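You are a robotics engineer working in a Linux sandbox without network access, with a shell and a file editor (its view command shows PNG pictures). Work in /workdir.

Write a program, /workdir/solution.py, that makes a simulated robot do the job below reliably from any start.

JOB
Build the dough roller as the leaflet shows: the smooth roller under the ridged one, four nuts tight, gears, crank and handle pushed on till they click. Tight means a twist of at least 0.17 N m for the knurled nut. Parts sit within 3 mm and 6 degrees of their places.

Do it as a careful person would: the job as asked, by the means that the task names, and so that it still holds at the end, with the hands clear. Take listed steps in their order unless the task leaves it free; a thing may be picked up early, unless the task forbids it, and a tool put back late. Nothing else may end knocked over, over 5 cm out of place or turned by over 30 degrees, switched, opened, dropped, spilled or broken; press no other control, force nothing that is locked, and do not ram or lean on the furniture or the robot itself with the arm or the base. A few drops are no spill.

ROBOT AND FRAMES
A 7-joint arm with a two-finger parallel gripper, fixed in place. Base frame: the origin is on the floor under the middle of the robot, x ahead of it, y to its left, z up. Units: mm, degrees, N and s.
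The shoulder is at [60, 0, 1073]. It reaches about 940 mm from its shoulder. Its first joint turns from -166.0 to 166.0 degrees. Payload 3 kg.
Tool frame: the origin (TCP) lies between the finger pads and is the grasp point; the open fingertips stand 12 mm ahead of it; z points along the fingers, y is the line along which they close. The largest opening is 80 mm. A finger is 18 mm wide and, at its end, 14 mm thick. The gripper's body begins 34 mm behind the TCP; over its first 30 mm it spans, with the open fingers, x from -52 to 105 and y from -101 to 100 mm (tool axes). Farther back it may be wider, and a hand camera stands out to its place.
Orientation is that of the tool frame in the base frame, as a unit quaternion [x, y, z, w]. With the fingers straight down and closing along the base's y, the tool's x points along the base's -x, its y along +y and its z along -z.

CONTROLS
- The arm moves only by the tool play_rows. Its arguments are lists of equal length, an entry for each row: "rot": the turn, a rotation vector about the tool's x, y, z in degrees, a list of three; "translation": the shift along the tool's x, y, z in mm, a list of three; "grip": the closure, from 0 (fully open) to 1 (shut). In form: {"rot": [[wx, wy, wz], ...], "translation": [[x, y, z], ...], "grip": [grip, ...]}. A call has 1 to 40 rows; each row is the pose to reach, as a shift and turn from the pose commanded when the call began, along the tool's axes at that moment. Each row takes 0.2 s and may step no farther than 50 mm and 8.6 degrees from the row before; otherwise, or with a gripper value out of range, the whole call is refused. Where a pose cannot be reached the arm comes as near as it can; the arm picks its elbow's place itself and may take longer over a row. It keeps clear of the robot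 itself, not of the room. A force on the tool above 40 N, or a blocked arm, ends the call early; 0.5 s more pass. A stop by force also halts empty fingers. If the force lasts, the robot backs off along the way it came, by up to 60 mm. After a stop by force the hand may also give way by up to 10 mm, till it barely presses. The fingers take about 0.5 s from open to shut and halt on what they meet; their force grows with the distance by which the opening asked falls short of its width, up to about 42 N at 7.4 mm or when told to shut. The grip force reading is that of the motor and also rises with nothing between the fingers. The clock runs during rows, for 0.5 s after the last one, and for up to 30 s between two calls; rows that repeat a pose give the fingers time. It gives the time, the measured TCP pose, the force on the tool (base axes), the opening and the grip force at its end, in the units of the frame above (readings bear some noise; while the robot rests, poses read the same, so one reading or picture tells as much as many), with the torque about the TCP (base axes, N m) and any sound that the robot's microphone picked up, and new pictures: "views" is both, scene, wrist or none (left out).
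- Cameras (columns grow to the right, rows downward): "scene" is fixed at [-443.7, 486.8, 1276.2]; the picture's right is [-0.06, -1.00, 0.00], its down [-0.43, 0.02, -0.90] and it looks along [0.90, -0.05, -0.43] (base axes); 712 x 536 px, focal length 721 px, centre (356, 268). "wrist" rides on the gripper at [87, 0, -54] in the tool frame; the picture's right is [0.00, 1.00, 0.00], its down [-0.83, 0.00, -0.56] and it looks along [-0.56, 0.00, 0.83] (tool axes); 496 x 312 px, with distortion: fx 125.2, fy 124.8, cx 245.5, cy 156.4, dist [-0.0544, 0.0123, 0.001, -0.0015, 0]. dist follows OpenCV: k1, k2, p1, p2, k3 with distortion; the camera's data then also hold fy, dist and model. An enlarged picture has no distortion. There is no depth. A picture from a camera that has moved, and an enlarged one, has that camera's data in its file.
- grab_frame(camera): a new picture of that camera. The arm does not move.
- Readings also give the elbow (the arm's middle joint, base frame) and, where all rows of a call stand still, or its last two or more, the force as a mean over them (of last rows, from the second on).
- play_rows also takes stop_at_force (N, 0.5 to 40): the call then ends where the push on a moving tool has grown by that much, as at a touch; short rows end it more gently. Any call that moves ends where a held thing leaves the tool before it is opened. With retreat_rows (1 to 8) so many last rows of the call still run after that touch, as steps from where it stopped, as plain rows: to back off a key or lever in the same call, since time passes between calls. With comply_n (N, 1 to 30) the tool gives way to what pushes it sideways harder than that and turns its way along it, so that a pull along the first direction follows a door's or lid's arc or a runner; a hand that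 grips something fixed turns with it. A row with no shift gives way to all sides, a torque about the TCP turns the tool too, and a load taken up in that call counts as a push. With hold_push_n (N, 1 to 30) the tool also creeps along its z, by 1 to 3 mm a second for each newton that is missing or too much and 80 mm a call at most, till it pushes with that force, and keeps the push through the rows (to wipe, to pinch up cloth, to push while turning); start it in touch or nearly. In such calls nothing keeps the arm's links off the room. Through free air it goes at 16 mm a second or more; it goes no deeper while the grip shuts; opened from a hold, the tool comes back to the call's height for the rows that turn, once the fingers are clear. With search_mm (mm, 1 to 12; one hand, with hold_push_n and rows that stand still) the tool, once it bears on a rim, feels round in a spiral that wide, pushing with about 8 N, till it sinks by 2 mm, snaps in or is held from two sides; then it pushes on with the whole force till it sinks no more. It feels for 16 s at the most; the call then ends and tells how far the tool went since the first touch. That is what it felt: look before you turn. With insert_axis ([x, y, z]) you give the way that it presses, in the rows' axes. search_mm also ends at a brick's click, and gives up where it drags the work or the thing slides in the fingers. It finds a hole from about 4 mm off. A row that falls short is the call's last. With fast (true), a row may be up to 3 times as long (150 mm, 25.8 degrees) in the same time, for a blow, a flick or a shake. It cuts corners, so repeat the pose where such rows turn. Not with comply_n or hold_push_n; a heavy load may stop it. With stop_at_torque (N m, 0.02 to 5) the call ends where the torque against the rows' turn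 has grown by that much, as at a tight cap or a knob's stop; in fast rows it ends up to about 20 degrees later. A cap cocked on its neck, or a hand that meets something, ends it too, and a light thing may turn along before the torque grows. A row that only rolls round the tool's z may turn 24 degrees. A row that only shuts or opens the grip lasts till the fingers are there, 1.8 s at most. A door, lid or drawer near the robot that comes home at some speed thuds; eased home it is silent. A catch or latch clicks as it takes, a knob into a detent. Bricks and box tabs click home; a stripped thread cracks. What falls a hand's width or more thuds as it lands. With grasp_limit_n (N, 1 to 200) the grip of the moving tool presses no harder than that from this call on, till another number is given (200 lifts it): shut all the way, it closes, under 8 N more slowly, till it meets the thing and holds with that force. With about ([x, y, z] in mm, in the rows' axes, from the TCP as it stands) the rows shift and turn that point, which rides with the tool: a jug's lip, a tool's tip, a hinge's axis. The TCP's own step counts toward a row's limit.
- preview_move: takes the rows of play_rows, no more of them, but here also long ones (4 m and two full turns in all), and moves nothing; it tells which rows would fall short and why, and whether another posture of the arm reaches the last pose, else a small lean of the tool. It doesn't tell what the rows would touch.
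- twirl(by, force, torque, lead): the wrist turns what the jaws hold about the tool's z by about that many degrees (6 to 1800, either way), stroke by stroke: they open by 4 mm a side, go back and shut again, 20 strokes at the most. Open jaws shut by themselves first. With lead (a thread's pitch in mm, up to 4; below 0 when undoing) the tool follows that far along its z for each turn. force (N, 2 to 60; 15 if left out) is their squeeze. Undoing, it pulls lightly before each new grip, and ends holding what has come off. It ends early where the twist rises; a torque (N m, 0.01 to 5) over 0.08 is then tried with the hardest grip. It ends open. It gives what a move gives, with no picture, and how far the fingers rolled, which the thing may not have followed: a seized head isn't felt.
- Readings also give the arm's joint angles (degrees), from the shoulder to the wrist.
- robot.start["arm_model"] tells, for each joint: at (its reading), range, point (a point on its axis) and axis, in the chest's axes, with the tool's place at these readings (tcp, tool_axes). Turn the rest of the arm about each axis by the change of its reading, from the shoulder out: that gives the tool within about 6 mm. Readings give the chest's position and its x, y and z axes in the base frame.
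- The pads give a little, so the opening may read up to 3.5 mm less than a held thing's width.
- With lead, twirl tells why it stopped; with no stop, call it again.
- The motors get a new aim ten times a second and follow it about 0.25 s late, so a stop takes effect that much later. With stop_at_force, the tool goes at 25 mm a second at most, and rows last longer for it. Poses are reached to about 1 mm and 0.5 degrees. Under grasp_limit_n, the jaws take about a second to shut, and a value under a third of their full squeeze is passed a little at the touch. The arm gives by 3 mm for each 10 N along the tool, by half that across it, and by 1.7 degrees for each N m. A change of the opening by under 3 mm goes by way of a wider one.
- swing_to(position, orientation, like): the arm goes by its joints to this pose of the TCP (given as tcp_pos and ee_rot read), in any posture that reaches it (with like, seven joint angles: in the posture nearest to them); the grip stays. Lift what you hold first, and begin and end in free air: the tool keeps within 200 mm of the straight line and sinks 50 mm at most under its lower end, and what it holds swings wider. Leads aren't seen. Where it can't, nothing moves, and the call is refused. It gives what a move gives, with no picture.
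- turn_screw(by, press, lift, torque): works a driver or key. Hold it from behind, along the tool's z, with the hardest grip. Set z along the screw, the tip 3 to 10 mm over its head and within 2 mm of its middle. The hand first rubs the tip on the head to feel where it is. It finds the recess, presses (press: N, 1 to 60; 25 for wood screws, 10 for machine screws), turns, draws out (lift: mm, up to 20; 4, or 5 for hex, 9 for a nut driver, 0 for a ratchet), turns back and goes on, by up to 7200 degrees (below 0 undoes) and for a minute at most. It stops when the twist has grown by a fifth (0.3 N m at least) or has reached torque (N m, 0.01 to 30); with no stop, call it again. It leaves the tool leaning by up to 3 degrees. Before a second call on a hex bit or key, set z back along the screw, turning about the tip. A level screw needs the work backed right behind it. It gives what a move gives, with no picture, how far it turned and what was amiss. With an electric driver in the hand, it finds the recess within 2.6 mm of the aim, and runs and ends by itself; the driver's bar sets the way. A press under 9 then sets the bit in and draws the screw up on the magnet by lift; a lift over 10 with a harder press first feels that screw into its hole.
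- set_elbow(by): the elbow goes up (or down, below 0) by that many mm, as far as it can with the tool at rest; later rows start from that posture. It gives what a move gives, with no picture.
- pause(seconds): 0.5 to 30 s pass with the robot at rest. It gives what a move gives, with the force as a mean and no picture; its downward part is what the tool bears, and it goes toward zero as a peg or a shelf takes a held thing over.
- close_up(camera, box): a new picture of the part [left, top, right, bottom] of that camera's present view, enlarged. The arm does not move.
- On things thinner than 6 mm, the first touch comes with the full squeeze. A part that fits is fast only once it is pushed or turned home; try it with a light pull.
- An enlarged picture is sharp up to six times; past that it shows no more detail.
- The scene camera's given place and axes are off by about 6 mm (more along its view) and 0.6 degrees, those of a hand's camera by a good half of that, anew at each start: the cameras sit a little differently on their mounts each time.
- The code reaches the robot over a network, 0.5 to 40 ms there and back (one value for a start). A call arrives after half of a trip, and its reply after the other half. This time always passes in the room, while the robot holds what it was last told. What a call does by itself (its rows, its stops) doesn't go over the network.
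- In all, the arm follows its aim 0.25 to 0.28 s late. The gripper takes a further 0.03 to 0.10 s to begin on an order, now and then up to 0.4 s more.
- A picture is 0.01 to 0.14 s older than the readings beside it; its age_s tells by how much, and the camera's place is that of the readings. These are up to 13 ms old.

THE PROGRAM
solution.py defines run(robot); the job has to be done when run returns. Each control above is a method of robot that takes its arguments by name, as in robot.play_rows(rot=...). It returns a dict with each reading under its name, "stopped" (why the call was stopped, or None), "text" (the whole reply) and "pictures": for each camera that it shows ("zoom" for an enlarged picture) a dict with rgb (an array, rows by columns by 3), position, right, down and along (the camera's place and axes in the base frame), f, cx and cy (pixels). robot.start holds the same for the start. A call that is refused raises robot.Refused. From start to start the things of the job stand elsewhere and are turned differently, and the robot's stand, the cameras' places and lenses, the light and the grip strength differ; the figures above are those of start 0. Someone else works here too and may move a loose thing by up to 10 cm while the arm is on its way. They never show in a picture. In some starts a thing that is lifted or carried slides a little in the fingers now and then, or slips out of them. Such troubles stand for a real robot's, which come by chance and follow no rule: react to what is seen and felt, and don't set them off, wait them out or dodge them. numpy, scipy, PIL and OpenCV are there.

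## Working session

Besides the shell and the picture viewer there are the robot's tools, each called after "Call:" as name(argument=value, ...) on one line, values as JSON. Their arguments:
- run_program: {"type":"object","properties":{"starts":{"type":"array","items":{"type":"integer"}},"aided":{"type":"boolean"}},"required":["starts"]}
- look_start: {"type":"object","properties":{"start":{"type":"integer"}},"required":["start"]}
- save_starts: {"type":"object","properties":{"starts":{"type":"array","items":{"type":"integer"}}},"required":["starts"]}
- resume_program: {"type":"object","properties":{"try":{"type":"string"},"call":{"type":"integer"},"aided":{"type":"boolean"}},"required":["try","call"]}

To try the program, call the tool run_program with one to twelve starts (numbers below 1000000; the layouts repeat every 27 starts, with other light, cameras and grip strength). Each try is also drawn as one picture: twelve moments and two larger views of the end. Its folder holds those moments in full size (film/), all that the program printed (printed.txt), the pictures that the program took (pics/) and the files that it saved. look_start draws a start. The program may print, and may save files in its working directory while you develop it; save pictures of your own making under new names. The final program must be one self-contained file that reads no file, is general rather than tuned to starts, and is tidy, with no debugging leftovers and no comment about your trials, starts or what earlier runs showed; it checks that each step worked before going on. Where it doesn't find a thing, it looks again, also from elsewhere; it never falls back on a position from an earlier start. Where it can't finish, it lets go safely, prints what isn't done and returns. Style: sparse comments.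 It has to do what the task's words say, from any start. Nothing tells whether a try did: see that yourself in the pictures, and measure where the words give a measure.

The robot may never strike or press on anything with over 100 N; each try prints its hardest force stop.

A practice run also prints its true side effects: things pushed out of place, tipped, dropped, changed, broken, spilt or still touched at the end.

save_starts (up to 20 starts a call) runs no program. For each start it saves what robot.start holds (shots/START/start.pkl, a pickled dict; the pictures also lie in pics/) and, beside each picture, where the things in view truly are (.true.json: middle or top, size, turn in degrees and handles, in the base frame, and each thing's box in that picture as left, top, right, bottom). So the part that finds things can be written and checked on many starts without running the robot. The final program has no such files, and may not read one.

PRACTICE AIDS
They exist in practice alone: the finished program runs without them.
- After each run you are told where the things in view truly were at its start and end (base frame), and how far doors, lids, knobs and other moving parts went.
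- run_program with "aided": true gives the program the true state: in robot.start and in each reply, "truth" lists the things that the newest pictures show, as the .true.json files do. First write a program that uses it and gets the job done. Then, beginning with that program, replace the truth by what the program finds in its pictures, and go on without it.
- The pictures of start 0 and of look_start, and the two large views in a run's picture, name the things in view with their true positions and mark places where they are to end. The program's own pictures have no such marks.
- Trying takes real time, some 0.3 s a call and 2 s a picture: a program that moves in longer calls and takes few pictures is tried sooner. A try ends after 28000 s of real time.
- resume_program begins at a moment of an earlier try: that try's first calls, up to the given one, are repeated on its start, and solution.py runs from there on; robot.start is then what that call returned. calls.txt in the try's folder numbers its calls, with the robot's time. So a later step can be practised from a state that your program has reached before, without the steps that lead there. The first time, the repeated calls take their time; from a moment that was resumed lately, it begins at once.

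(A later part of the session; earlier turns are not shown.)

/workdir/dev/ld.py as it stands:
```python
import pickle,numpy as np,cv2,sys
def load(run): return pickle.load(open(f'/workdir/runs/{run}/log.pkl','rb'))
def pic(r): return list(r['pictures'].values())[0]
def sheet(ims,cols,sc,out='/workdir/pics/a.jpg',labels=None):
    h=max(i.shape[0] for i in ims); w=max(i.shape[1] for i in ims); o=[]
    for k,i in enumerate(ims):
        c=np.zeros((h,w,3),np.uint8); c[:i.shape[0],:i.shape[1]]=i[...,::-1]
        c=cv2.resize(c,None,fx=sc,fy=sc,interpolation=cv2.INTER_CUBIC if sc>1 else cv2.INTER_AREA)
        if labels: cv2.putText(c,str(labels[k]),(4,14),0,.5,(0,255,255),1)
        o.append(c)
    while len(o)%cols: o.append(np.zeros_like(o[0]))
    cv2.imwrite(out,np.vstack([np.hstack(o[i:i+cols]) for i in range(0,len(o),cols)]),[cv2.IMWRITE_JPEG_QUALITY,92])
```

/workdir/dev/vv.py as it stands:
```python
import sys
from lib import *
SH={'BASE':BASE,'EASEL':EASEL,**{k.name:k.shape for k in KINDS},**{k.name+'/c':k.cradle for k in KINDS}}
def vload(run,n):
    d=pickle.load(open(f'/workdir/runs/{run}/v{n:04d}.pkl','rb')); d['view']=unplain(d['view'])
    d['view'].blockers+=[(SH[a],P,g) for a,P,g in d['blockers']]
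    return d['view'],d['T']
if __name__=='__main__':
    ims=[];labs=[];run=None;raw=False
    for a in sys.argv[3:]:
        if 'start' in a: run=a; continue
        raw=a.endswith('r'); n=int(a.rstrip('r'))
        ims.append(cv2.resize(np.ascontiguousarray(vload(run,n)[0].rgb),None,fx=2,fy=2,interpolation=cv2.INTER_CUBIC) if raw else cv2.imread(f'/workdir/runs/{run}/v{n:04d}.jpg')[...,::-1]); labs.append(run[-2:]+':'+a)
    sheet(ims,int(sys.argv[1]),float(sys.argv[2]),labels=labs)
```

```bash
cd /workdir/dev; W=170 ./L 014_start6 | grep -v -E "twin|found|before| at \[|mount|frame" | head -120
```

```text
[3 4 7] base 0.71 0.94 0.38 [614.89 333.43 752.76]
[5 9 10] elbow (1.85 0.17) [8.1 -7.7 31.8 140.1 13.9 24.3 73.9] [38.71 -6.53 0.63 140.11 5.44 23.91 79.86]
[12 21 22] elbow (1.72 0.41) [13.8 41.4 26.2 64.2 -17. 77.3 -167.6] [30.05 39.17 0.03 64. 0.13 76.16 -174.92]
[19 33 37] touch 1.69 [0.09 -1.88 3.97]
[21 37 41] go [-1.16 -0.48 300.] height 35.41 off (2.23 0.11) [9. 18. 24. 100. -8. 64. -99.] None
[37 48 204] STEP outlet ramp
[37 48 227] plan outlet ramp True 44.00 [15. 0. -3.] c0.2 tilt0 lean(+0.0 +0.0) spin139 z22 op59 sh0 | c0.6 tilt0 lean(+0.0 +0.0) spin-180 z38 op50 sh0 |
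[39 83 243] go [-245.09 153.06 86.93] height 106.93 off (0.45 0.15) [38. 62. 22. 59. -22. 62. -34.] None
[40 83 246] look outlet ramp 0.84 0.91 moved [-0.46 0.01 0.07] [-0.01 0.01 0.51]
[40 83 246] plan outlet ramp True 44.00 [15. 0. -3.] c0.2 tilt0 lean(+0.0 +0.0) spin140 z22 op59 sh0 | c0.6 tilt0 lean(+0.0 +0.0) spin-180 z38 op50 sh0 |
[42 88 249] at grasp [-0.23 0.32 0.2] [-0.05 0.28 0.42] None
[43 90 254] gripped 44.20 44.00 [0.2 -0.27 -0.11]
[45 92 259] hold outlet ramp 0.88 [0.24 0.28 -0.29 -0.47 -0.82 0.32] [0.45 0.26 0.67 0.64 0.61 0.41]
[45 92 259] fit c0.8 tilt1 lean(+0.0 +0.0) spin-180 z38 op50 sh0 |
[47 97 268] elbow (1.31 0.22) [-2.2 18.4 32.1 115.4 -13.8 48.8 -97.7] [28.5 15.72 -0.15 115.8 -0.66 47.75 -106.37]
[48 99 272] go [14.42 -46.62 64.12] height 204.12 off (1.25 0.46) [3. 34. 24. 116. -25. 34. -90.] None
[49 99 273] hold outlet ramp 0.88 [-0.13 0.02 0.11 0.21 0.01 -0.25] [0.5 0.26 0.74 0.7 0.61 0.47]
[50 99 274] base now 0.96 98 [-0.28 0.42 0.01 -0.07] [0.23 0.27 0.26 0.16]
[54 104 285] remedy 1 [-0.63 -0.63 8.62] [-0.21 -1.06 -0.1]
[56 109 300] released 50.00 [0.13 -0.22 0.1] 
[58 111 302] placed outlet ramp 0.95 [-0.16 -1.18 0.45 -0.01 -0.11 0.44] [-0.16 -48.18 41.45] [-0.01 1. -0.]
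[58 111 302] STEP feed block
[58 111 303] plan feed block True 44.00 [-15. 0. 28.] c0.3 tilt0 lean(-0.0 +0.0) spin-165 z66 op59 sh0 | c0.4 tilt0 lean(+0.0 +0.0) spin180 z82 op50 sh0 |
[60 118 308] elbow (0.80 0.08) [49.6 57.6 23.3 51.7 -20.5 73.9 -81.4] [61.34 55. -0.02 52.87 -0.11 71.93 -88.47]
[61 119 309] go [-378.48 134.9 131.09] height 188.45 off (2.09 0.08) [50. 61. 23. 54. -21. 69. -81.] None
[62 119 309] look feed block 0.99 0.88 moved [-0.46 -0.42 -2.02] [0.03 -0.23 0.35]
[62 119 310] plan feed block True 44.00 [-15. 0. 28.] c0.2 tilt0 lean(+0.0 +0.0) spin-165 z64 op59 sh0 | c0.4 tilt0 lean(+0.0 +0.0) spin180 z82 op50 sh0 |
[64 124 312] at grasp [0. 0.47 -1.1] [0.04 0.08 -0.12] None
[65 125 316] gripped 43.90 44.00 [0.23 -0.17 0.01]
[67 127 320] hold feed block 0.95 [0.06 0.7 -0.26 -0.49 -0.38 -0.31] [0.24 0.21 0.34 0.33 0.28 0.26]
[67 127 320] fit c0.5 tilt0 lean(+0.0 +0.0) spin180 z81 op50 sh0 |
[69 134 330] go [14.88 49.38 106.74] height 246.74 off (1.26 0.16) [17. 40. 16. 94. -14. 47. -96.] None
[70 134 331] hold feed block 0.96 [0.94 -0.26 -0.43 -0.18 0.55 0.1] [0.24 0.2 0.29 0.31 0.38 0.24]
[71 134 332] base now 0.87 175 [-0.31 -0.88 0.28 0.41] [0.18 0.23 0.32 0.12]
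[75 141 341] released 50.00 [0.15 -0.01 0.1] 
[77 142 343] placed feed block 1.00 [-0.63 -0.8 -1.69 -0.09 0.32 0.43] [-0.63 48.2 52.31] [-0.01 1. -0.]
[77 142 343] STEP tall block
[77 142 346] plan tall block True 74.00 [9. 0. 19.5] c0.7 tilt30 lean(+0.1 -0.5) spin80 z50 op80 sh0 | c1.1 tilt30 lean(+0.5 -0.0) spin180 z63 op80 sh0 |
[79 153 353] go [-460.08 -99.08 115.18] height 195.18 off (1.70 0.06) [63. 41. 12. 87. 1. 81. 38.] None
[80 153 355] look tall block 0.94 0.91 moved [-5.37 -0.31 -7.18] [-0.19 -3.27 0.57]
[80 153 355] plan tall block True 74.00 [9. 0. 19.5] c0.5 tilt31 lean(+0.1 -0.5) spin80 z43 op80 sh0 | c1.1 tilt30 lean(+0.5 -0.0) spin180 z63 op80 sh0 |
[82 158 359] at grasp [-0.9 1.1 21.4] [-0.07 0.07 0.3] TOUCH
[84 162 365] go [-463.24 -75.82 260.] height 113.82 off (2.27 0.27) [57. 16. 19. 107. -7. 58. 3.] None
[86 162 367] TROUBLE the fingers did not get hold of the tall block
[86 162 369] plan tall block True 74.00 [9. 0. 24.5] c1.1 tilt30 lean(-0.1 +0.5) spin-78 z52 op80 sh0 | c1.1 tilt30 lean(+0.5 -0.0) spin180 z68 op80 sh0 |
[88 171 375] elbow (1.46 0.26) [55.7 13.6 15.6 138.8 -97. 10.6 -72.3] [104.8 16.51 -34.85 137.11 -97.66 -0.94 -65.37]
[88 171 375] go [-431.58 -192.42 117.11] height 117.11 off (1.46 0.26) [56. 14. 16. 139. -97. 11. -72.] None
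[89 171 376] look tall block 0.94 0.91 moved [-0.09 0.14 -0.32] [-0.07 0.01 -0.02]
[89 171 376] plan tall block True 74.00 [9. 0. 24.5] c0.7 tilt30 lean(-0.1 +0.5) spin-78 z52 op80 sh0 | c1.1 tilt30 lean(+0.5 -0.0) spin180 z68 op80 sh0 |
[91 176 379] at grasp [0.04 -0.09 -1.03] [-0.04 0.29 0.01] None
[92 177 383] gripped 73.80 74.00 [0.45 -0.03 0.4]
[94 179 390] hold tall block 0.95 [-3.15 -0.29 3.65 0.02 -2.97 -0.01] [0.29 0.15 0.28 0.3 0.22 0.28]
[94 179 390] fit c1.0 tilt33 lean(+0.5 +0.0) spin-180 z71 op80 sh0 |
[96 186 400] go [-84.65 -0.3 228.24] height 236.17 off (1.36 0.32) [47. 20. -1. 108. -39. 59. -66.] None
[97 186 401] hold tall block 0.91 [-0.55 0.09 0.13 0.16 0.09 0.14] [0.26 0.13 0.25 0.27 0.2 0.26]
[98 186 402] base now 0.86 152 [-0.26 -1.25 0.06 -0.07] [0.2 0.23 0.33 0.18]
[103 193 418] remedy 1 [-0.35 0.96 123.49] [0.78 0.64 0.4]
[106 207 452] released 80.00 [-0.22 0.09 0.2] 
[108 210 456] placed tall block 0.83 [0.3 0.27 0.03 -0.02 0.16 -0.5] [-74.7 0.27 43.53] [0.01 1. -0.]
[108 210 456] STEP tall block
[108 210 460] plan tall block True 74.00 [9. 0. 19.5] c0.9 tilt34 lean(+0.3 +0.5) spin87 z42 op80 sh0 | c1.2 tilt30 lean(-0.5 +0.0) spin180 z63 op80 sh0 |
[110 218 466] go [-468.66 -117.23 107.37] height 127.37 off (1.39 0.16) [81. 24. -0. 123. -65. 33. 94.] None
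[111 218 467] look tall block 0.99 0.91 moved [-0.41 -0.11 -0.63] [-0.02 0.62 0.72]
[111 218 467] plan tall block True 74.00 [9. 0. 19.5] c0.6 tilt33 lean(+0.2 +0.5) spin87 z42 op80 sh0 | c1.2 tilt30 lean(-0.5 +0.0) spin180 z63 op80 sh0 |
[113 223 471] at grasp [-1.26 -0.3 21.88] [-0.78 0.92 1.2] TOUCH
[115 227 477] go [-463.65 -75.89 260.] height 112.78 off (1.16 0.39) [55. 17. 21. 106. -8. 58. 3.] None
[117 227 479] TROUBLE the fingers did not get hold of the tall block
[117 227 482] plan tall block True 74.00 [9. 0. 0.] c0.6 tilt31 lean(+0.1 -0.5) spin81 z23 op80 sh0 | c1.5 tilt30 lean(-0.5 +0.0) spin-0 z44 op80 sh0 |
[118 233 484] go [-462.75 -99.47 88.17] height 88.17 off (2.75 0.33) [62. 45. 14. 85. -2. 81. 40.] None
[119 233 486] look tall block 0.92 0.91 moved [-0.7 0.89 -0.5] [-0.17 0.15 0.2]
[119 233 486] plan tall block True 74.00 [9. 0. 0.] c0.5 tilt31 lean(+0.1 -0.5) spin81 z23 op80 sh0 | c1.5 tilt30 lean(-0.5 +0.0) spin-0 z44 op80 sh0 |
[121 237 490] at grasp [-3.92 4.98 37.25] [0.14 0.99 0.7] TOUCH
[123 241 496] go [-464.35 -75.27 260.] height 110.39 off (1.52 0.37) [54. 17. 22. 106. -8. 58. 4.] None
[125 241 498] TROUBLE the fingers did not get hold of the tall block
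[125 241 501] plan tall block True 74.00 [9. 0. 19.5] c1.0 tilt33 lean(+0.2 +0.5) spin-92 z41 op80 sh0 | c1.4 tilt30 lean(-0.5 +0.0) spin-0 z63 op80 sh0 |
[127 250 505] elbow (1.55 0.56) [58.7 26. 22.5 122. -74.4 39.2 -81.9] [94.82 24.5 -15.79 124. -57.61 26.94 -90.14]
[127 250 505] go [-469.38 -116.46 106.34] height 106.34 off (1.55 0.56) [59. 26. 22. 122. -74. 39. -82.] None
[128 250 506] look tall block 0.92 0.91 moved [-2.48 -0.18 -0.43] [-0.54 0.38 2.09]
[128 250 506] plan tall block True 74.00 [9. 0. 19.5] c0.6 tilt33 lean(+0.2 +0.5) spin-90 z41 op80 sh0 | c1.4 tilt30 lean(-0.5 +0.0) spin-0 z63 op80 sh0 |
[130 254 510] at grasp [-0.87 0.78 22.55] [-0.49 -0.77 3.3] TOUCH
[132 262 518] go [-466.83 -75.39 260.] height 111.97 off (0.93 0.33) [54. 18. 23. 106. -8. 58. 4.] None
[134 262 520] TROUBLE the fingers did not get hold of the tall block
[134 262 520] GIVEN UP the fingers did not get hold of the tall block
[134 262 520] STEP smooth roller
[134 262 521] plan smooth roller True 40.00 [0. 0. 3.] c0.1 tilt0 lean(+0.0 +0.0) spin-180 z25 op55 sh0 | c6.3 tilt0 lean(+0.0 +0.0) spin-180 z74 op46 sh36 |
[136 268 525] go [-20.21 -159.97 90.04] height 150.04 off (0.70 0.15) [19. 14. 9. 142. -5. 25. -103.] None
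[137 268 526] look smooth roller 0.88 0.91 moved [-0.01 0.33 -0.02] [-0. 0.06 0.03]
[137 268 526] plan smooth roller True 40.00 [0. 0. 3.] c0.0 tilt0 lean(+0.0 +0.0) spin-180 z25 op55 sh0 | c6.3 tilt0 lean(+0.0 +0.0) spin-180 z74 op46 sh36 |
[140 274 530] at grasp [-0.33 0.58 -0.26] [-0.04 -0.15 0.2] None
[141 275 533] gripped 39.40 40.00 [-1.53 -1.51 0.36]
[143 277 540] hold smooth roller 0.94 [-0.08 -0.06 -0.62 -0. 0.02 0.01] [0.23 0.18 0.47 1. 0.47 0.13]
[143 277 540] fit c6.4 tilt0 lean(+0.0 +0.0) spin180 z73 op45 sh38 |
[145 283 549] go [-0.25 -0.05 131.12] height 209.76 off (2.60 0.34) [22. 29. 9. 107. -7. 43. -99.] None
[146 283 550] hold smooth roller 0.95 [-0.3 0.18 -0.23 -0. 0.14 0.05] [0.24 0.18 0.49 1. 0.48 0.14]
[147 283 551] base now 0.67 273 [0.21 0.05 -0.48 -0.18] [0.05 0.13 0.23 0.17]
[151 289 561] released 45.40 [0.06 -0.08 -0.44] 
[153 291 566] placed smooth roller 0.65 [-0.37 -0.77 -0.33 0. -0.48 0.28] [-0.37 -0.77 70.67] [-0. 1. -0.]
[153 291 566] STEP middle block
[153 291 569] plan middle block True 74.00 [9. 0. 13.] c0.8 tilt35 lean(+0.4 +0.4) spin-114 z28 op80 sh0 | c1.3 tilt30 lean(+0.5 -0.0) spin180 z105 op80 sh0 |
[155 302 576] go [-476.45 13.86 93.11] height 193.11 off (0.86 0.24) [67. 44. 13. 92. -60. 50. -83.] None
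[156 302 577] look middle block 0.92 0.91 moved [-0.12 -0.34 -1.59] [0.89 -0.4 -0.05]
[156 302 577] plan middle block True 74.00 [9. 0. 13.] c0.7 tilt36 lean(+0.4 +0.4) spin-114 z26 op80 sh0 | c1.3 tilt30 lean(+0.5 -0.0) spin180 z105 op80 sh0 |
[158 306 581] at grasp [-0.09 0.37 21.4] [-0.71 0.7 -0.7] TOUCH
[160 313 590] go [-470.25 14.94 260.] height 96.85 off (1.19 0.43) [60. 32. 14. 83. -9. 66. 5.] None
[162 313 591] TROUBLE the fingers did not get hold of the middle block
[162 313 594] plan middle block True 16.00 [0. -16. -20.] c0.2 tilt7 lean(-0.0 +0.1) spin154 z31 op31 sh0 | c2.5 tilt15 lean(+0.0 +0.3) spin90 z112 op22 sh10 |
[163 318 597] go [-488.08 28.56 96.22] height 96.22 off (1.59 0.48) [57. 46. 18. 89. -19. 42. -26.] None
[164 318 598] look middle block 1.00 0.91 moved [0.05 -0.28 0.39] [-0.07 0.25 0.84]
[164 318 599] plan middle block True 16.00 [0. -16. -20.] c0.1 tilt7 lean(-0.1 +0.1) spin155 z32 op31 sh0 | c2.5 tilt15 lean(+0.0 +0.3) spin90 z112 op22 sh10 |
[167 324 602] at grasp [-0.66 -0.46 -0.56] [-0.18 0.04 -0.33] None
[168 325 606] gripped 15.90 16.00 [-0.17 0.11 0.1]
[169 328 612] TROUBLE the middle block slipped out
[170 330 615] go [-488.24 19.81 260.] height 75.82 off (1.22 0.29) [61. 35. 16. 78. -10. 68. 5.] None
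[172 330 620] plan middle block True 16.00 [0. -16. -20.] c0.2 tilt7 lean(-0.1 +0.1) spin152 z32 op31 sh0 | c2.5 tilt15 lean(+0.0 +0.3) spin90 z112 op22 sh10 |
[173 335 623] go [-489.22 31.05 97.43] height 97.43 off (2.11 0.11) [57. 45. 18. 89. -20. 41. -24.] None
[174 335 624] look middle block 1.00 0.91 moved [-0.45 0.36 -0.64] [0.44 -0.01 0.15]
[174 335 624] plan middle block True 16.00 [0. -16. -20.] c0.1 tilt8 lean(-0.1 +0.1) spin152 z32 op31 sh0 | c2.5 tilt15 lean(+0.0 +0.3) spin90 z112 op22 sh10 |
[176 340 627] at grasp [0.35 0.67 -0.14] [-0.03 -0. -0.32] None
[177 341 629] gripped 16.10 16.00 [0.02 0.01 0.23]
[179 343 634] hold middle block 0.96 [-0.51 0.09 -0.27 -0.07 -0.11 0.11] [0.36 0.23 0.27 0.41 0.29 0.33]
```

```bash
cd /workdir/runs; grep -E "TROUBLE|gone" 0{09,10,11,12,13,14}*/log.txt | cut -c1-150 | sed 's/log.txt://' | awk '{print}' | head -90; grep -h -i -E "moved|someone" 014_start*/printed.txt | head; ls 014_start7 | grep -v "^v0" | head -20
```

```text
009_start7/    raise Trouble('the ' + kind.name + ' is gone')
009_start7/<run_path>.Trouble: the tall block is gone
013_start7/[167 367] TROUBLE the fingers met something on the way down
013_start7/[272 660] TROUBLE the fingers met something on the way down
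013_start7/[309 732] TROUBLE the fingers met something on the way down
013_start7/[317 744] TROUBLE the fingers met something on the way down
013_start7/[323 754] TROUBLE the fingers met something on the way down
014_start0/[270 535 1037] TROUBLE the knurled nut did not go into its place
014_start0/[285 604 1148]   gone knurled nut [ 354.74 -152.32    3.82] 0.00
014_start0/[285 604 1148] TROUBLE the fingers did not get hold of the knurled nut
014_start0/[359 804 1424] TROUBLE no grasp of the knurled nut suits its place
014_start0/[421 955 1648] TROUBLE no grasp of the knurled nut suits its place
014_start0/[423 966 1668] TROUBLE the knurled nut cannot be grasped as it seems to lie
014_start0/[429 977 1681] TROUBLE the knurled nut cannot be grasped as it seems to lie
014_start1/[242 485 1045] TROUBLE something lies where the guard plate was to be set down
014_start1/[303 716 1847] TROUBLE the guard plate did not go into its place
014_start1/[362 903 2436] TROUBLE the guard plate did not go into its place
014_start1/[386 969 2530] TROUBLE the knurled nut is not where it was
014_start1/[408 1012 2585] TROUBLE the knurled nut did not go into its place
014_start1/[410 1014 2588] TROUBLE the knurled nut is not where it was
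014_start1/[506 1227 3000] TROUBLE the roller crank cannot be grasped as it seems to lie
014_start3/[212 472 949] TROUBLE the knurled nut is not where it was
014_start3/[283 671 1230] TROUBLE no grasp of the knurled nut suits its place
014_start3/[286 684 1243] TROUBLE the knurled nut is not where it was
014_start3/[300 709 1264]   gone knurled nut [165.75  49.43  20.07] 0.07
014_start3/[300 709 1264] TROUBLE the fingers did not get hold of the knurled nut
014_start3/[328 793 1380] TROUBLE the knurled nut cannot be grasped as it seems to lie
014_start3/[405 955 1588] TROUBLE no grasp of the knurled nut suits its place
014_start3/[481 1111 1811] TROUBLE no grasp of the knurled nut suits its place
014_start3/[558 1267 2024] TROUBLE no grasp of the knurled nut suits its place
014_start3/[634 1416 2202] TROUBLE no grasp of the knurled nut suits its place
014_start3/[706 1562 2388] TROUBLE no grasp of the knurled nut suits its place
014_start3/[779 1705 2591] TROUBLE no grasp of the knurled nut suits its place
014_start3/[856 1852 2750] TROUBLE no grasp of the knurled nut suits its place
014_start5/[45 89 265] TROUBLE the fingers did not get hold of the tall block
014_start5/[77 163 398] TROUBLE the fingers did not get hold of the tall block
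014_start5/[86 183 426]   gone feed block [-487.08   20.58   26.11] 0.10
014_start5/[86 183 427] TROUBLE the fingers did not get hold of the tall block
014_start5/[308 587 1172] TROUBLE the roller crank cannot be grasped as it seems to lie
014_start5/[345 694 1413] TROUBLE there is no place to set the roller crank down
014_start5/[360 741 1539] TROUBLE the roller crank did not go into its place
014_start6/[86 162 367] TROUBLE the fingers did not get hold of the tall block
014_start6/[117 227 479] TROUBLE the fingers did not get hold of the tall block
014_start6/[125 241 498] TROUBLE the fingers did not get hold of the tall block
014_start6/[134 262 520] TROUBLE the fingers did not get hold of the tall block
014_start6/[162 313 591] TROUBLE the fingers did not get hold of the middle block
014_start6/[169 328 612] TROUBLE the middle block slipped out
014_start6/[308 619 1150] TROUBLE the knurled nut cannot be grasped as it seems to lie
014_start6/[317 648 1180] TROUBLE the knurled nut is not where it was
014_start6/[323 658 1195] TROUBLE the knurled nut cannot be grasped as it seems to lie
014_start6/[400 902 1796] TROUBLE the roller crank slipped out
014_start6/[405 916 1826] TROUBLE the roller crank is not where it was
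014_start6/[410 932 1848] TROUBLE the roller crank is not where it was
014_start7/[79 154 365] TROUBLE the feed block slipped out
014_start7/[239 511 1026] TROUBLE the ridged roller did not go into its place
014_start7/[385 941 1918] TROUBLE the knurled nut is not where it was
014_start7/[390 977 1970] TROUBLE the knurled nut is not where it was
014_start7/[395 1014 2027] TROUBLE the knurled nut is not where it was
014_start7/[419 1084 2118] TROUBLE the knurled nut cannot be grasped as it seems to lie
014_start7/[424 1113 2161] TROUBLE the knurled nut cannot be grasped as it seems to lie
014_start7/[435 1171 2227] TROUBLE the knurled nut slipped out
014_start7/[442 1187 2246] TROUBLE the knurled nut is not where it was
014_start7/[526 1355 2457] TROUBLE no grasp of the knurled nut suits its place
014_start7/[547 1398 2516] TROUBLE the knurled nut slipped out
014_start7/[632 1559 2705] TROUBLE no grasp of the knurled nut suits its place
014_start7/[711 1711 2902] TROUBLE no grasp of the knurled nut suits its place
014_start7/[790 1868 3091] TROUBLE no grasp of the knurled nut suits its place
014_start8/[245 515 948] TROUBLE the knurled nut cannot be grasped as it seems to lie
014_start8/[250 527 964] TROUBLE the knurled nut cannot be grasped as it seems to lie
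014_start8/[256 542 977] TROUBLE the knurled nut is not where it was
014_start8/[269 565 1003] TROUBLE the knurled nut cannot be grasped as it seems to lie
014_start8/[272 574 1010]   gone knurled nut [187.81  53.64   2.71] 0.08
014_start8/[355 743 1240] TROUBLE no grasp of the knurled nut suits its place
014_start8/[431 894 1443] TROUBLE no grasp of the knurled nut suits its place
014_start8/[517 1108 1936]   gone knurled nut [206.55  -8.29   2.79] 0.09
014_start8/[517 1108 1936]   gone knurled nut [ 244.44 -137.92   22.28] 0.04
014_start8/[517 1108 1936] TROUBLE the fingers did not get hold of the crank handle
calls.txt
film
film.png
log.txt
pics
printed.txt
round388.pkl
round393.pkl
round398.pkl
round422.pkl
round427.pkl
round439.pkl
round445.pkl
round448.pkl
round550.pkl
round82.pkl
solution.py
survey.pkl
texts.txt
```

```bash
cd /workdir/dev; cat t8.py | head -50; cat lib.py | head -60; cd ../runs; grep -h -E "found knurled" 014_start{0,3,7,8}/log.txt | cut -c1-120 | head -70
```

```text
from vv import *
import re
V=[]
for s in (0,3,7,8):
    for l in open(f'/workdir/runs/014_start{s}/log.txt'):
        m=re.match(r'\[(\d+) .*look knurled nut (\S+)',l)
        if m and float(m[2])>.75: V.append(vload(f'014_start{s}',int(m[1])))
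V=V[::len(V)//16]; print(len(V))
def shape(rt,rs,c,rh):
    s=Shape(2).tube((0,0,c-7),(0,0,7-c),rs,ends=(False,False))
    for k in(1,-1): s.ring((0,0,7*k),k*Z,rt,rim=True).ring((0,0,7*k),k*Z,rh,weight=1.5)
    s.solid(*[np.array([(10.8*np.cos(a),10.8*np.sin(a),z) for a in np.arange(12)*np.pi/6]) for z in(-7,7)],Z)
    return s.done()
for P in [(12,12,0,3.6),(11.5,11.8,.5,3.6),(11.2,11.8,.8,3.6),(11,11.8,1,3.6),(11.2,11.6,.8,3.5),(11.4,11.7,.8,3.7),(11.4,11.7,.8,3.5)]:
    sh=shape(*P); out=[]
    for v,T in V:
        v.blockers=v.blockers[:1]
        d=T[:3,3]-v.eye; p=v.eye+d*(7-v.eye[2])/d[2]
        l=fit_pose([v],sh,pose(p),(3,3,.05,.05,.05,5),reaches=(2,1.5,1,.7,.5))
        f=fit_pose([v],sh,l.T,(5,5,4,4,4,5),reaches=(2,1.5,1,.7,.5))
        out.append([l.share,l.spread,f.share,f.spread,f.T[2,3]-7,angle(f.T[:3,2],Z)])
    print(P,np.median(out,0))
import glob,os
for _f in sorted(glob.glob('/workdir/dev/src/*.py')):
    exec(compile(open(_f).read(),_f,'exec'))
from ld import *
np.set_printoptions(precision=2,suppress=True,linewidth=170)
def draw(view,items,sc=2,crop=None):
    im=cv2.resize(np.ascontiguousarray(view.rgb),None,fx=sc,fy=sc,interpolation=cv2.INTER_CUBIC)
    for shape,T in items:
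        p,uv,n,w=seen_edges(view,shape,view.to_camera@T)
        for (u,v) in (uv+.5)*sc-.5: cv2.circle(im,(int(round(u*8)),int(round(v*8))),9,(255,0,255),-1,cv2.LINE_AA,3)
    return im
def note(*a): print(*a)
def keep(*a): pass
def unplain(t):
    if isinstance(t,dict) and 'view' in t:
        v=View.__new__(View); v.cast=None; v.__dict__.update(t['view']); v._smooth=None
        v.blockers=[(hand_shape(v.hand[1]),v.hand[0],1.5)] if hasattr(v,'hand') else []
        return v
    if isinstance(t,list): return [unplain(a) for a in t]
    if isinstance(t,dict): return {k:unplain(v) for k,v in t.items()}
    return t
def kept(run,name):
    return unplain(pickle.load(open(glob.glob(f'/workdir/runs/{run}*/{name}.pkl')[0],'rb')))
import json
def truth(s):
    s=int(str(s).split('start')[-1]); L={}
    for f in glob.glob(f'/workdir/shots/{s}/pics/*.true.json'):
        for t in json.load(open(f))['things']: L[(t['name'],tuple(t['centre']))]=t
    return list(L.values())

def survey_data(r,n=14):
    d=kept(r,'survey')
    if 'kit' in d:
        cal=kept(r,'calibration')
        for v in cal+d['views']:
            m=inv(v.given)@v.T; v.given=inv(d['kit'])@v.given; v.correct(m); v.blockers=[(b[0],inv(d['kit'])@b[1],b[2]) for b in v.blockers]
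        c=board_colour(cal)
        for v in d['views']: v.cast=c
    return d['views'][:n],d.get('kit',d.get('frame'))

def pic_of(run,n,kind='zoom'):
    f=glob.glob(f'/workdir/runs/{run}/pics/{n:03d}_{kind}.png')[0]
    d=json.load(open(f[:-4]+'.json')); d['rgb']=cv2.imread(f)[...,::-1].copy(); return d
def zooms(run): return sorted(int(os.path.basename(f)[:3]) for f in glob.glob(f'/workdir/runs/{run}/pics/*_zoom.png'))
def call_map(run):
    cs=[int(l.split()[0]) for l in open(f'/workdir/runs/{run}/calls.txt') if 'close_up' in l]
    return dict(zip(cs,zooms(run)))
[33 40 125]   found knurled nut 1.49 [-32.01 123.46   6.92] [ 0. -0.  1.]
[33 40 125]   found knurled nut 1.48 [245.02  23.51   7.09] [-0. -0.  1.]
[33 40 125]   found knurled nut 1.45 [ 356.11 -152.52    7.01] [-0. -0.  1.]
[33 40 125]   found knurled nut 1.36 [ 359.46 -194.12    6.03] [ 0.16 -0.18  0.97]
[285 604 1148]   found knurled nut 1.56 [ 291.44 -133.05    6.99] [0. 0. 1.]
[429 977 1679]   found knurled nut 0.83 [-30.19 122.03   9.93] [ 0.76  0.29 -0.58]
[35 45 157]   found knurled nut 1.54 [178.8  -25.96   7.11] [ 0. -0.  1.]
[35 45 157]   found knurled nut 1.50 [-76.12 117.65   7.07] [-0. -0.  1.]
[35 45 157]   found knurled nut 1.46 [ 385.4  -166.05    9.02] [0.02 0.03 1.  ]
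[35 45 157]   found knurled nut 1.40 [ 418.14 -113.11    7.  ] [-0.  0.  1.]
[215 480 957]   found knurled nut 1.57 [167.88  56.6    6.96] [0. 0. 1.]
[289 691 1248]   found knurled nut 1.37 [167.4   49.15  25.23] [ 0.21 -0.16  0.96]
[300 709 1264]   found knurled nut 1.58 [174.86  55.62   6.96] [0. 0. 1.]
[331 804 1387]   found knurled nut 1.45 [-231.93 -143.57    6.99] [ 0. -0.  1.]
[34 44 160]   found knurled nut 1.44 [421.2   95.77   4.84] [-0.12 -0.04  0.99]
[34 44 160]   found knurled nut 1.41 [213.57  43.28   7.09] [-0. -0.  1.]
[34 44 160]   found knurled nut 1.40 [135.59  66.18   7.02] [ 0. -0.  1.]
[34 44 160]   found knurled nut 1.38 [159.96  -2.85   7.06] [ 0. -0.  1.]
[388 947 1923]   found knurled nut 1.21 [196.18 -81.48   9.8 ] [ 0.56 -0.    0.83]
[393 982 1975]   found knurled nut 1.14 [196.67 -79.3   11.57] [0.56 0.29 0.78]
[398 1018 2031]   found knurled nut 1.45 [192.8  -80.54   9.27] [-0.03  0.15  0.99]
[422 1094 2125]   found knurled nut 1.55 [419.4   94.21   6.96] [0. 0. 1.]
[427 1126 2168]   found knurled nut 1.21 [188.58 -80.54  12.5 ] [0.51 0.03 0.86]
[439 1175 2232]   found knurled nut 0.86 [-244.97 -115.41   11.46] [ 0.81 -0.31  0.5 ]
[448 1196 2255]   found knurled nut 1.57 [-244.97 -115.11    6.93] [-0. -0.  1.]
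[550 1402 2520]   found knurled nut 1.46 [-287.11 -142.51    6.99] [ 0. -0.  1.]
[36 47 161]   found knurled nut 1.58 [415.05 -18.97   6.39] [-0.07 -0.07  1.  ]
[36 47 161]   found knurled nut 1.50 [ 449.   -101.82   -4.99] [-0.  0.  1.]
[36 47 161]   found knurled nut 1.42 [207.65  -7.3    6.91] [-0.  0.  1.]
[36 47 161]   found knurled nut 1.39 [186.61  51.81   7.02] [-0. -0.  1.]
[248 524 954]   found knurled nut 1.51 [414.44 -19.24   6.97] [0. 0. 1.]
[253 536 970]   found knurled nut 1.32 [204.18  -7.64  17.8 ] [-0.05  0.1   0.99]
[266 559 992]   found knurled nut 1.34 [186.64  52.53   6.95] [0. 0. 1.]
[272 574 1010]   found knurled nut 1.40 [415.98 -18.96   6.48] [ 0.19 -0.22  0.96]
[275 578 1014]   found knurled nut 1.00 [ 244.44 -137.92   22.28] [1.   0.02 0.07]
[517 1108 1936]   found knurled nut 0.81 [193.1   40.57  14.26] [ 0.67 -0.   -0.74]
```

```bash
cd /workdir/dev; for s in 0 3 5 6 7 8; do echo == $s; W=175 ./L 014_start$s | awk '/STEP guard/{f=1;next} /STEP/{f=0} f' | grep -v -E "twin|found|go \[|elbow|gripped|at grasp|plan|before 2" ; done | head -90
```

```text
== 0
[235 445 868] look guard plate 0.90 0.91 moved [0.6 1.05 -0.16] [0.07 0.11 0.08]
[240 453 881] hold guard plate 0.88 [-0.38 -0.27 -0.17 0.15 0.13 0.18] [0.2 0.2 0.33 0.51 0.32 0.23]
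[240 453 881] fit c0.0 tilt0 lean(+0.0 -0.0) spin180 z156 op20 sh0 |
[243 458 888] hold guard plate 0.88 [0.28 -0.13 0.18 0.18 0.15 0.19] [0.22 0.2 0.3 0.53 0.29 0.22]
[244 458 890] base now 0.83 102 [0.09 -0.08 0. -0.01] [0.18 0.49 0.4 0.29]
[247 464 901] at [-0.68 0.07 -0.4] 0.38 [0.44 0.09 1.56] 
[248 465 906] released 20.00 [-0.09 0.25 -0.21] 
[250 467 908] placed guard plate 0.90 [-0.77 -0.15 -0.38 1.64 0.18 -0.23] [-0.77 -0.15 136.62] [0. 1. 0.03]
== 3
[174 361 743] look guard plate 0.93 0.91 moved [0.04 1.59 -0.25] [-0.02 0.14 0.1]
[179 369 755] hold guard plate 0.87 [-0.07 -0.09 0.11 0. 0.2 0.2] [0.16 0.17 0.3 0.42 0.31 0.18]
[179 369 755] fit c0.0 tilt0 lean(-0.0 -0.0) spin-180 z158 op20 sh0 |
[182 375 765] hold guard plate 0.85 [-0.12 0.08 -0.03 0.02 0.07 0.1] [0.2 0.17 0.28 0.41 0.3 0.18]
[183 375 767] base now 1.00 3 [2.83 0.07 0. 0.16] [1.57 8. 0.4 2.75]
[186 380 775] at [-0.64 -0.24 16.98] 0.11 [-0.99 0. -1.4] TOUCH
[187 381 778] remedy 1 [-0.71 1.1 16.58] [-0.28 0.57 -1.4]
[188 385 796] at [-1.99 1.69 3.59] 0.69 [-0.46 -0.86 4.3] the tool went since the first touch: [-0.6, 1.2, -13.1] | stopped in row 3: it sank and bears again, or is held from 
[189 386 802] at [-1.99 1.41 3.49] 0.74 [-0.48 0.02 5.79] 
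[190 388 807] at [-1.99 0.84 3.48] 0.65 [0.24 0.97 8.87] 
[191 389 812] at [-1.92 1.2 1.48] 0.50 [0.29 2.94 10.58] 
[192 391 818] released 19.90 [-0.08 -0.09 -0.21] 
[194 393 821] placed guard plate 0.96 [-1.77 0.52 1.99 -3.8 0.34 0.27] [1.06 0.59 138.99] [-0.01 1. -0.07]
== 5
[226 415 853] look guard plate 0.92 0.91 moved [0.83 0.45 -0.13] [0.1 0.02 0.11]
[232 425 869] hold guard plate 0.87 [0.11 0.13 -0.1 0.12 -0.18 0.11] [0.18 0.19 0.26 0.51 0.24 0.21]
[232 425 869] fit c0.0 tilt0 lean(-0.0 -0.0) spin-180 z158 op20 sh0 |
[235 430 877] hold guard plate 0.89 [-0.2 -0.27 -0.14 0.2 0.05 -0.06] [0.19 0.19 0.3 0.49 0.29 0.22]
[236 430 878] base now 0.81 33 [0.17 -0.02 -0.02 0.] [0.29 0.58 0.39 0.34]
[239 435 885] at [-1.6 -0.95 2.4] 0.53 [-1.14 0.58 3.98] TOUCH
[240 436 888] released 19.90 [0. -0.05 -0.2] 
[242 438 891] placed guard plate 0.93 [-0.95 -0.47 1.47 -1.18 -1.31 -0.24] [-0.95 -0.47 138.47] [0. 1. -0.02]
== 6
[274 546 1013] look guard plate 0.89 0.91 moved [-0.11 0.03 -0.17] [0.13 0.07 0.05]
[280 555 1024] hold guard plate 0.88 [0.25 0.06 -0.39 0.27 -0.09 0.32] [0.2 0.18 0.33 0.48 0.34 0.2]
[280 555 1024] fit c0.0 tilt0 lean(+0.0 -0.0) spin-180 z157 op20 sh0 |
[283 561 1033] hold guard plate 0.87 [-0.35 -0.04 0.26 -0.06 -0. -0.1] [0.19 0.18 0.32 0.49 0.35 0.2]
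[284 561 1066] base now 0.63 85 [0.4 -0.1 -0.02 -0.01] [0.19 0.52 0.39 0.3]
[287 581 1088] at [0.26 -0.35 3.11] 0.42 [0.21 0.64 -0.1] TOUCH
[288 582 1092] at [-0.02 -0.63 3.11] 0.52 [0.97 -0.14 5.31] 
[289 584 1097] at [-0.45 -0.91 2.71] 0.76 [1.54 3.58 8.05] 
[290 585 1101] at [-0.45 -1.05 2.71] 0.99 [2.57 6.94 10.88] 
[291 586 1105] at [-0.59 -1.05 2.61] 0.99 [3.81 10.28 13.42] 
[292 588 1109] at [-0.66 -1.13 2.61] 1.11 [4.22 11.83 16.44] 
[293 589 1113] at [-0.73 -1.2 2.21] 1.17 [3.19 13.12 19.66] 
[294 591 1118] released 20.10 [0.02 0.33 -0.11] 
[296 593 1121] placed guard plate 0.90 [-0.56 0.57 2.66 1.85 0.57 -0.03] [-0.56 0.57 139.66] [0. 1. 0.03]
== 7
[341 772 1637] look guard plate 0.97 0.91 moved [-0.03 0.83 -0.34] [-1.39 -0.29 0.07]
[346 780 1651] hold guard plate 0.90 [0.4 -0.07 -0.31 0.23 -0.29 -0.24] [0.16 0.15 0.25 0.35 0.26 0.21]
[346 780 1651] fit c0.1 tilt15 lean(-0.3 +0.0) spin0 z159 op20 sh0 |
[349 786 1660] hold guard plate 0.91 [0.03 -0.14 0.5 0.02 0.33 0.04] [0.17 0.15 0.24 0.35 0.27 0.22]
[350 786 1672] base now 0.74 21 [0.13 2.43 0. -0.17] [7.99 0.69 0.4 0.86]
[353 800 1690] at [-0.26 -0.5 2.08] 0.82 [0.28 0.28 -1.3] TOUCH
[354 802 1692] released 19.80 [-0.1 -0.21 -0.41] 
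[356 803 1694] placed guard plate 0.86 [0.11 -0.56 1.76 -0.85 1.24 -0.08] [-0.31 1.4 138.76] [-0. 1. -0.01]
== 8
[198 369 715] look guard plate 0.91 0.91 moved [0.2 0.19 -0.24] [0.05 0.06 0.03]
[203 377 729] hold guard plate 0.85 [-0.29 0.3 0.02 -0.12 -0.53 -0.01] [0.16 0.18 0.35 0.47 0.35 0.2]
[203 377 729] fit c0.0 tilt0 lean(+0.0 +0.0) spin-180 z157 op20 sh0 |
[206 382 738] hold guard plate 0.88 [0.23 -0.09 0.09 -0.05 0.19 -0.09] [0.18 0.16 0.3 0.42 0.32 0.19]
[207 382 739] base now 1.00 10 [-0.27 0.17 0. 0.05] [0.22 0.8 0.4 0.37]
[210 388 748] at [-0.08 0.64 -0.59] 0.47 [0.8 -0.2 -2.8] TOUCH
[211 389 751] released 19.80 [0.06 0.17 -0.02] 
[213 391 753] placed guard plate 0.94 [-0.37 0.89 -1.09 -1.13 0.22 0.27] [-0.37 0.89 135.91] [-0. 1. -0.02]
```

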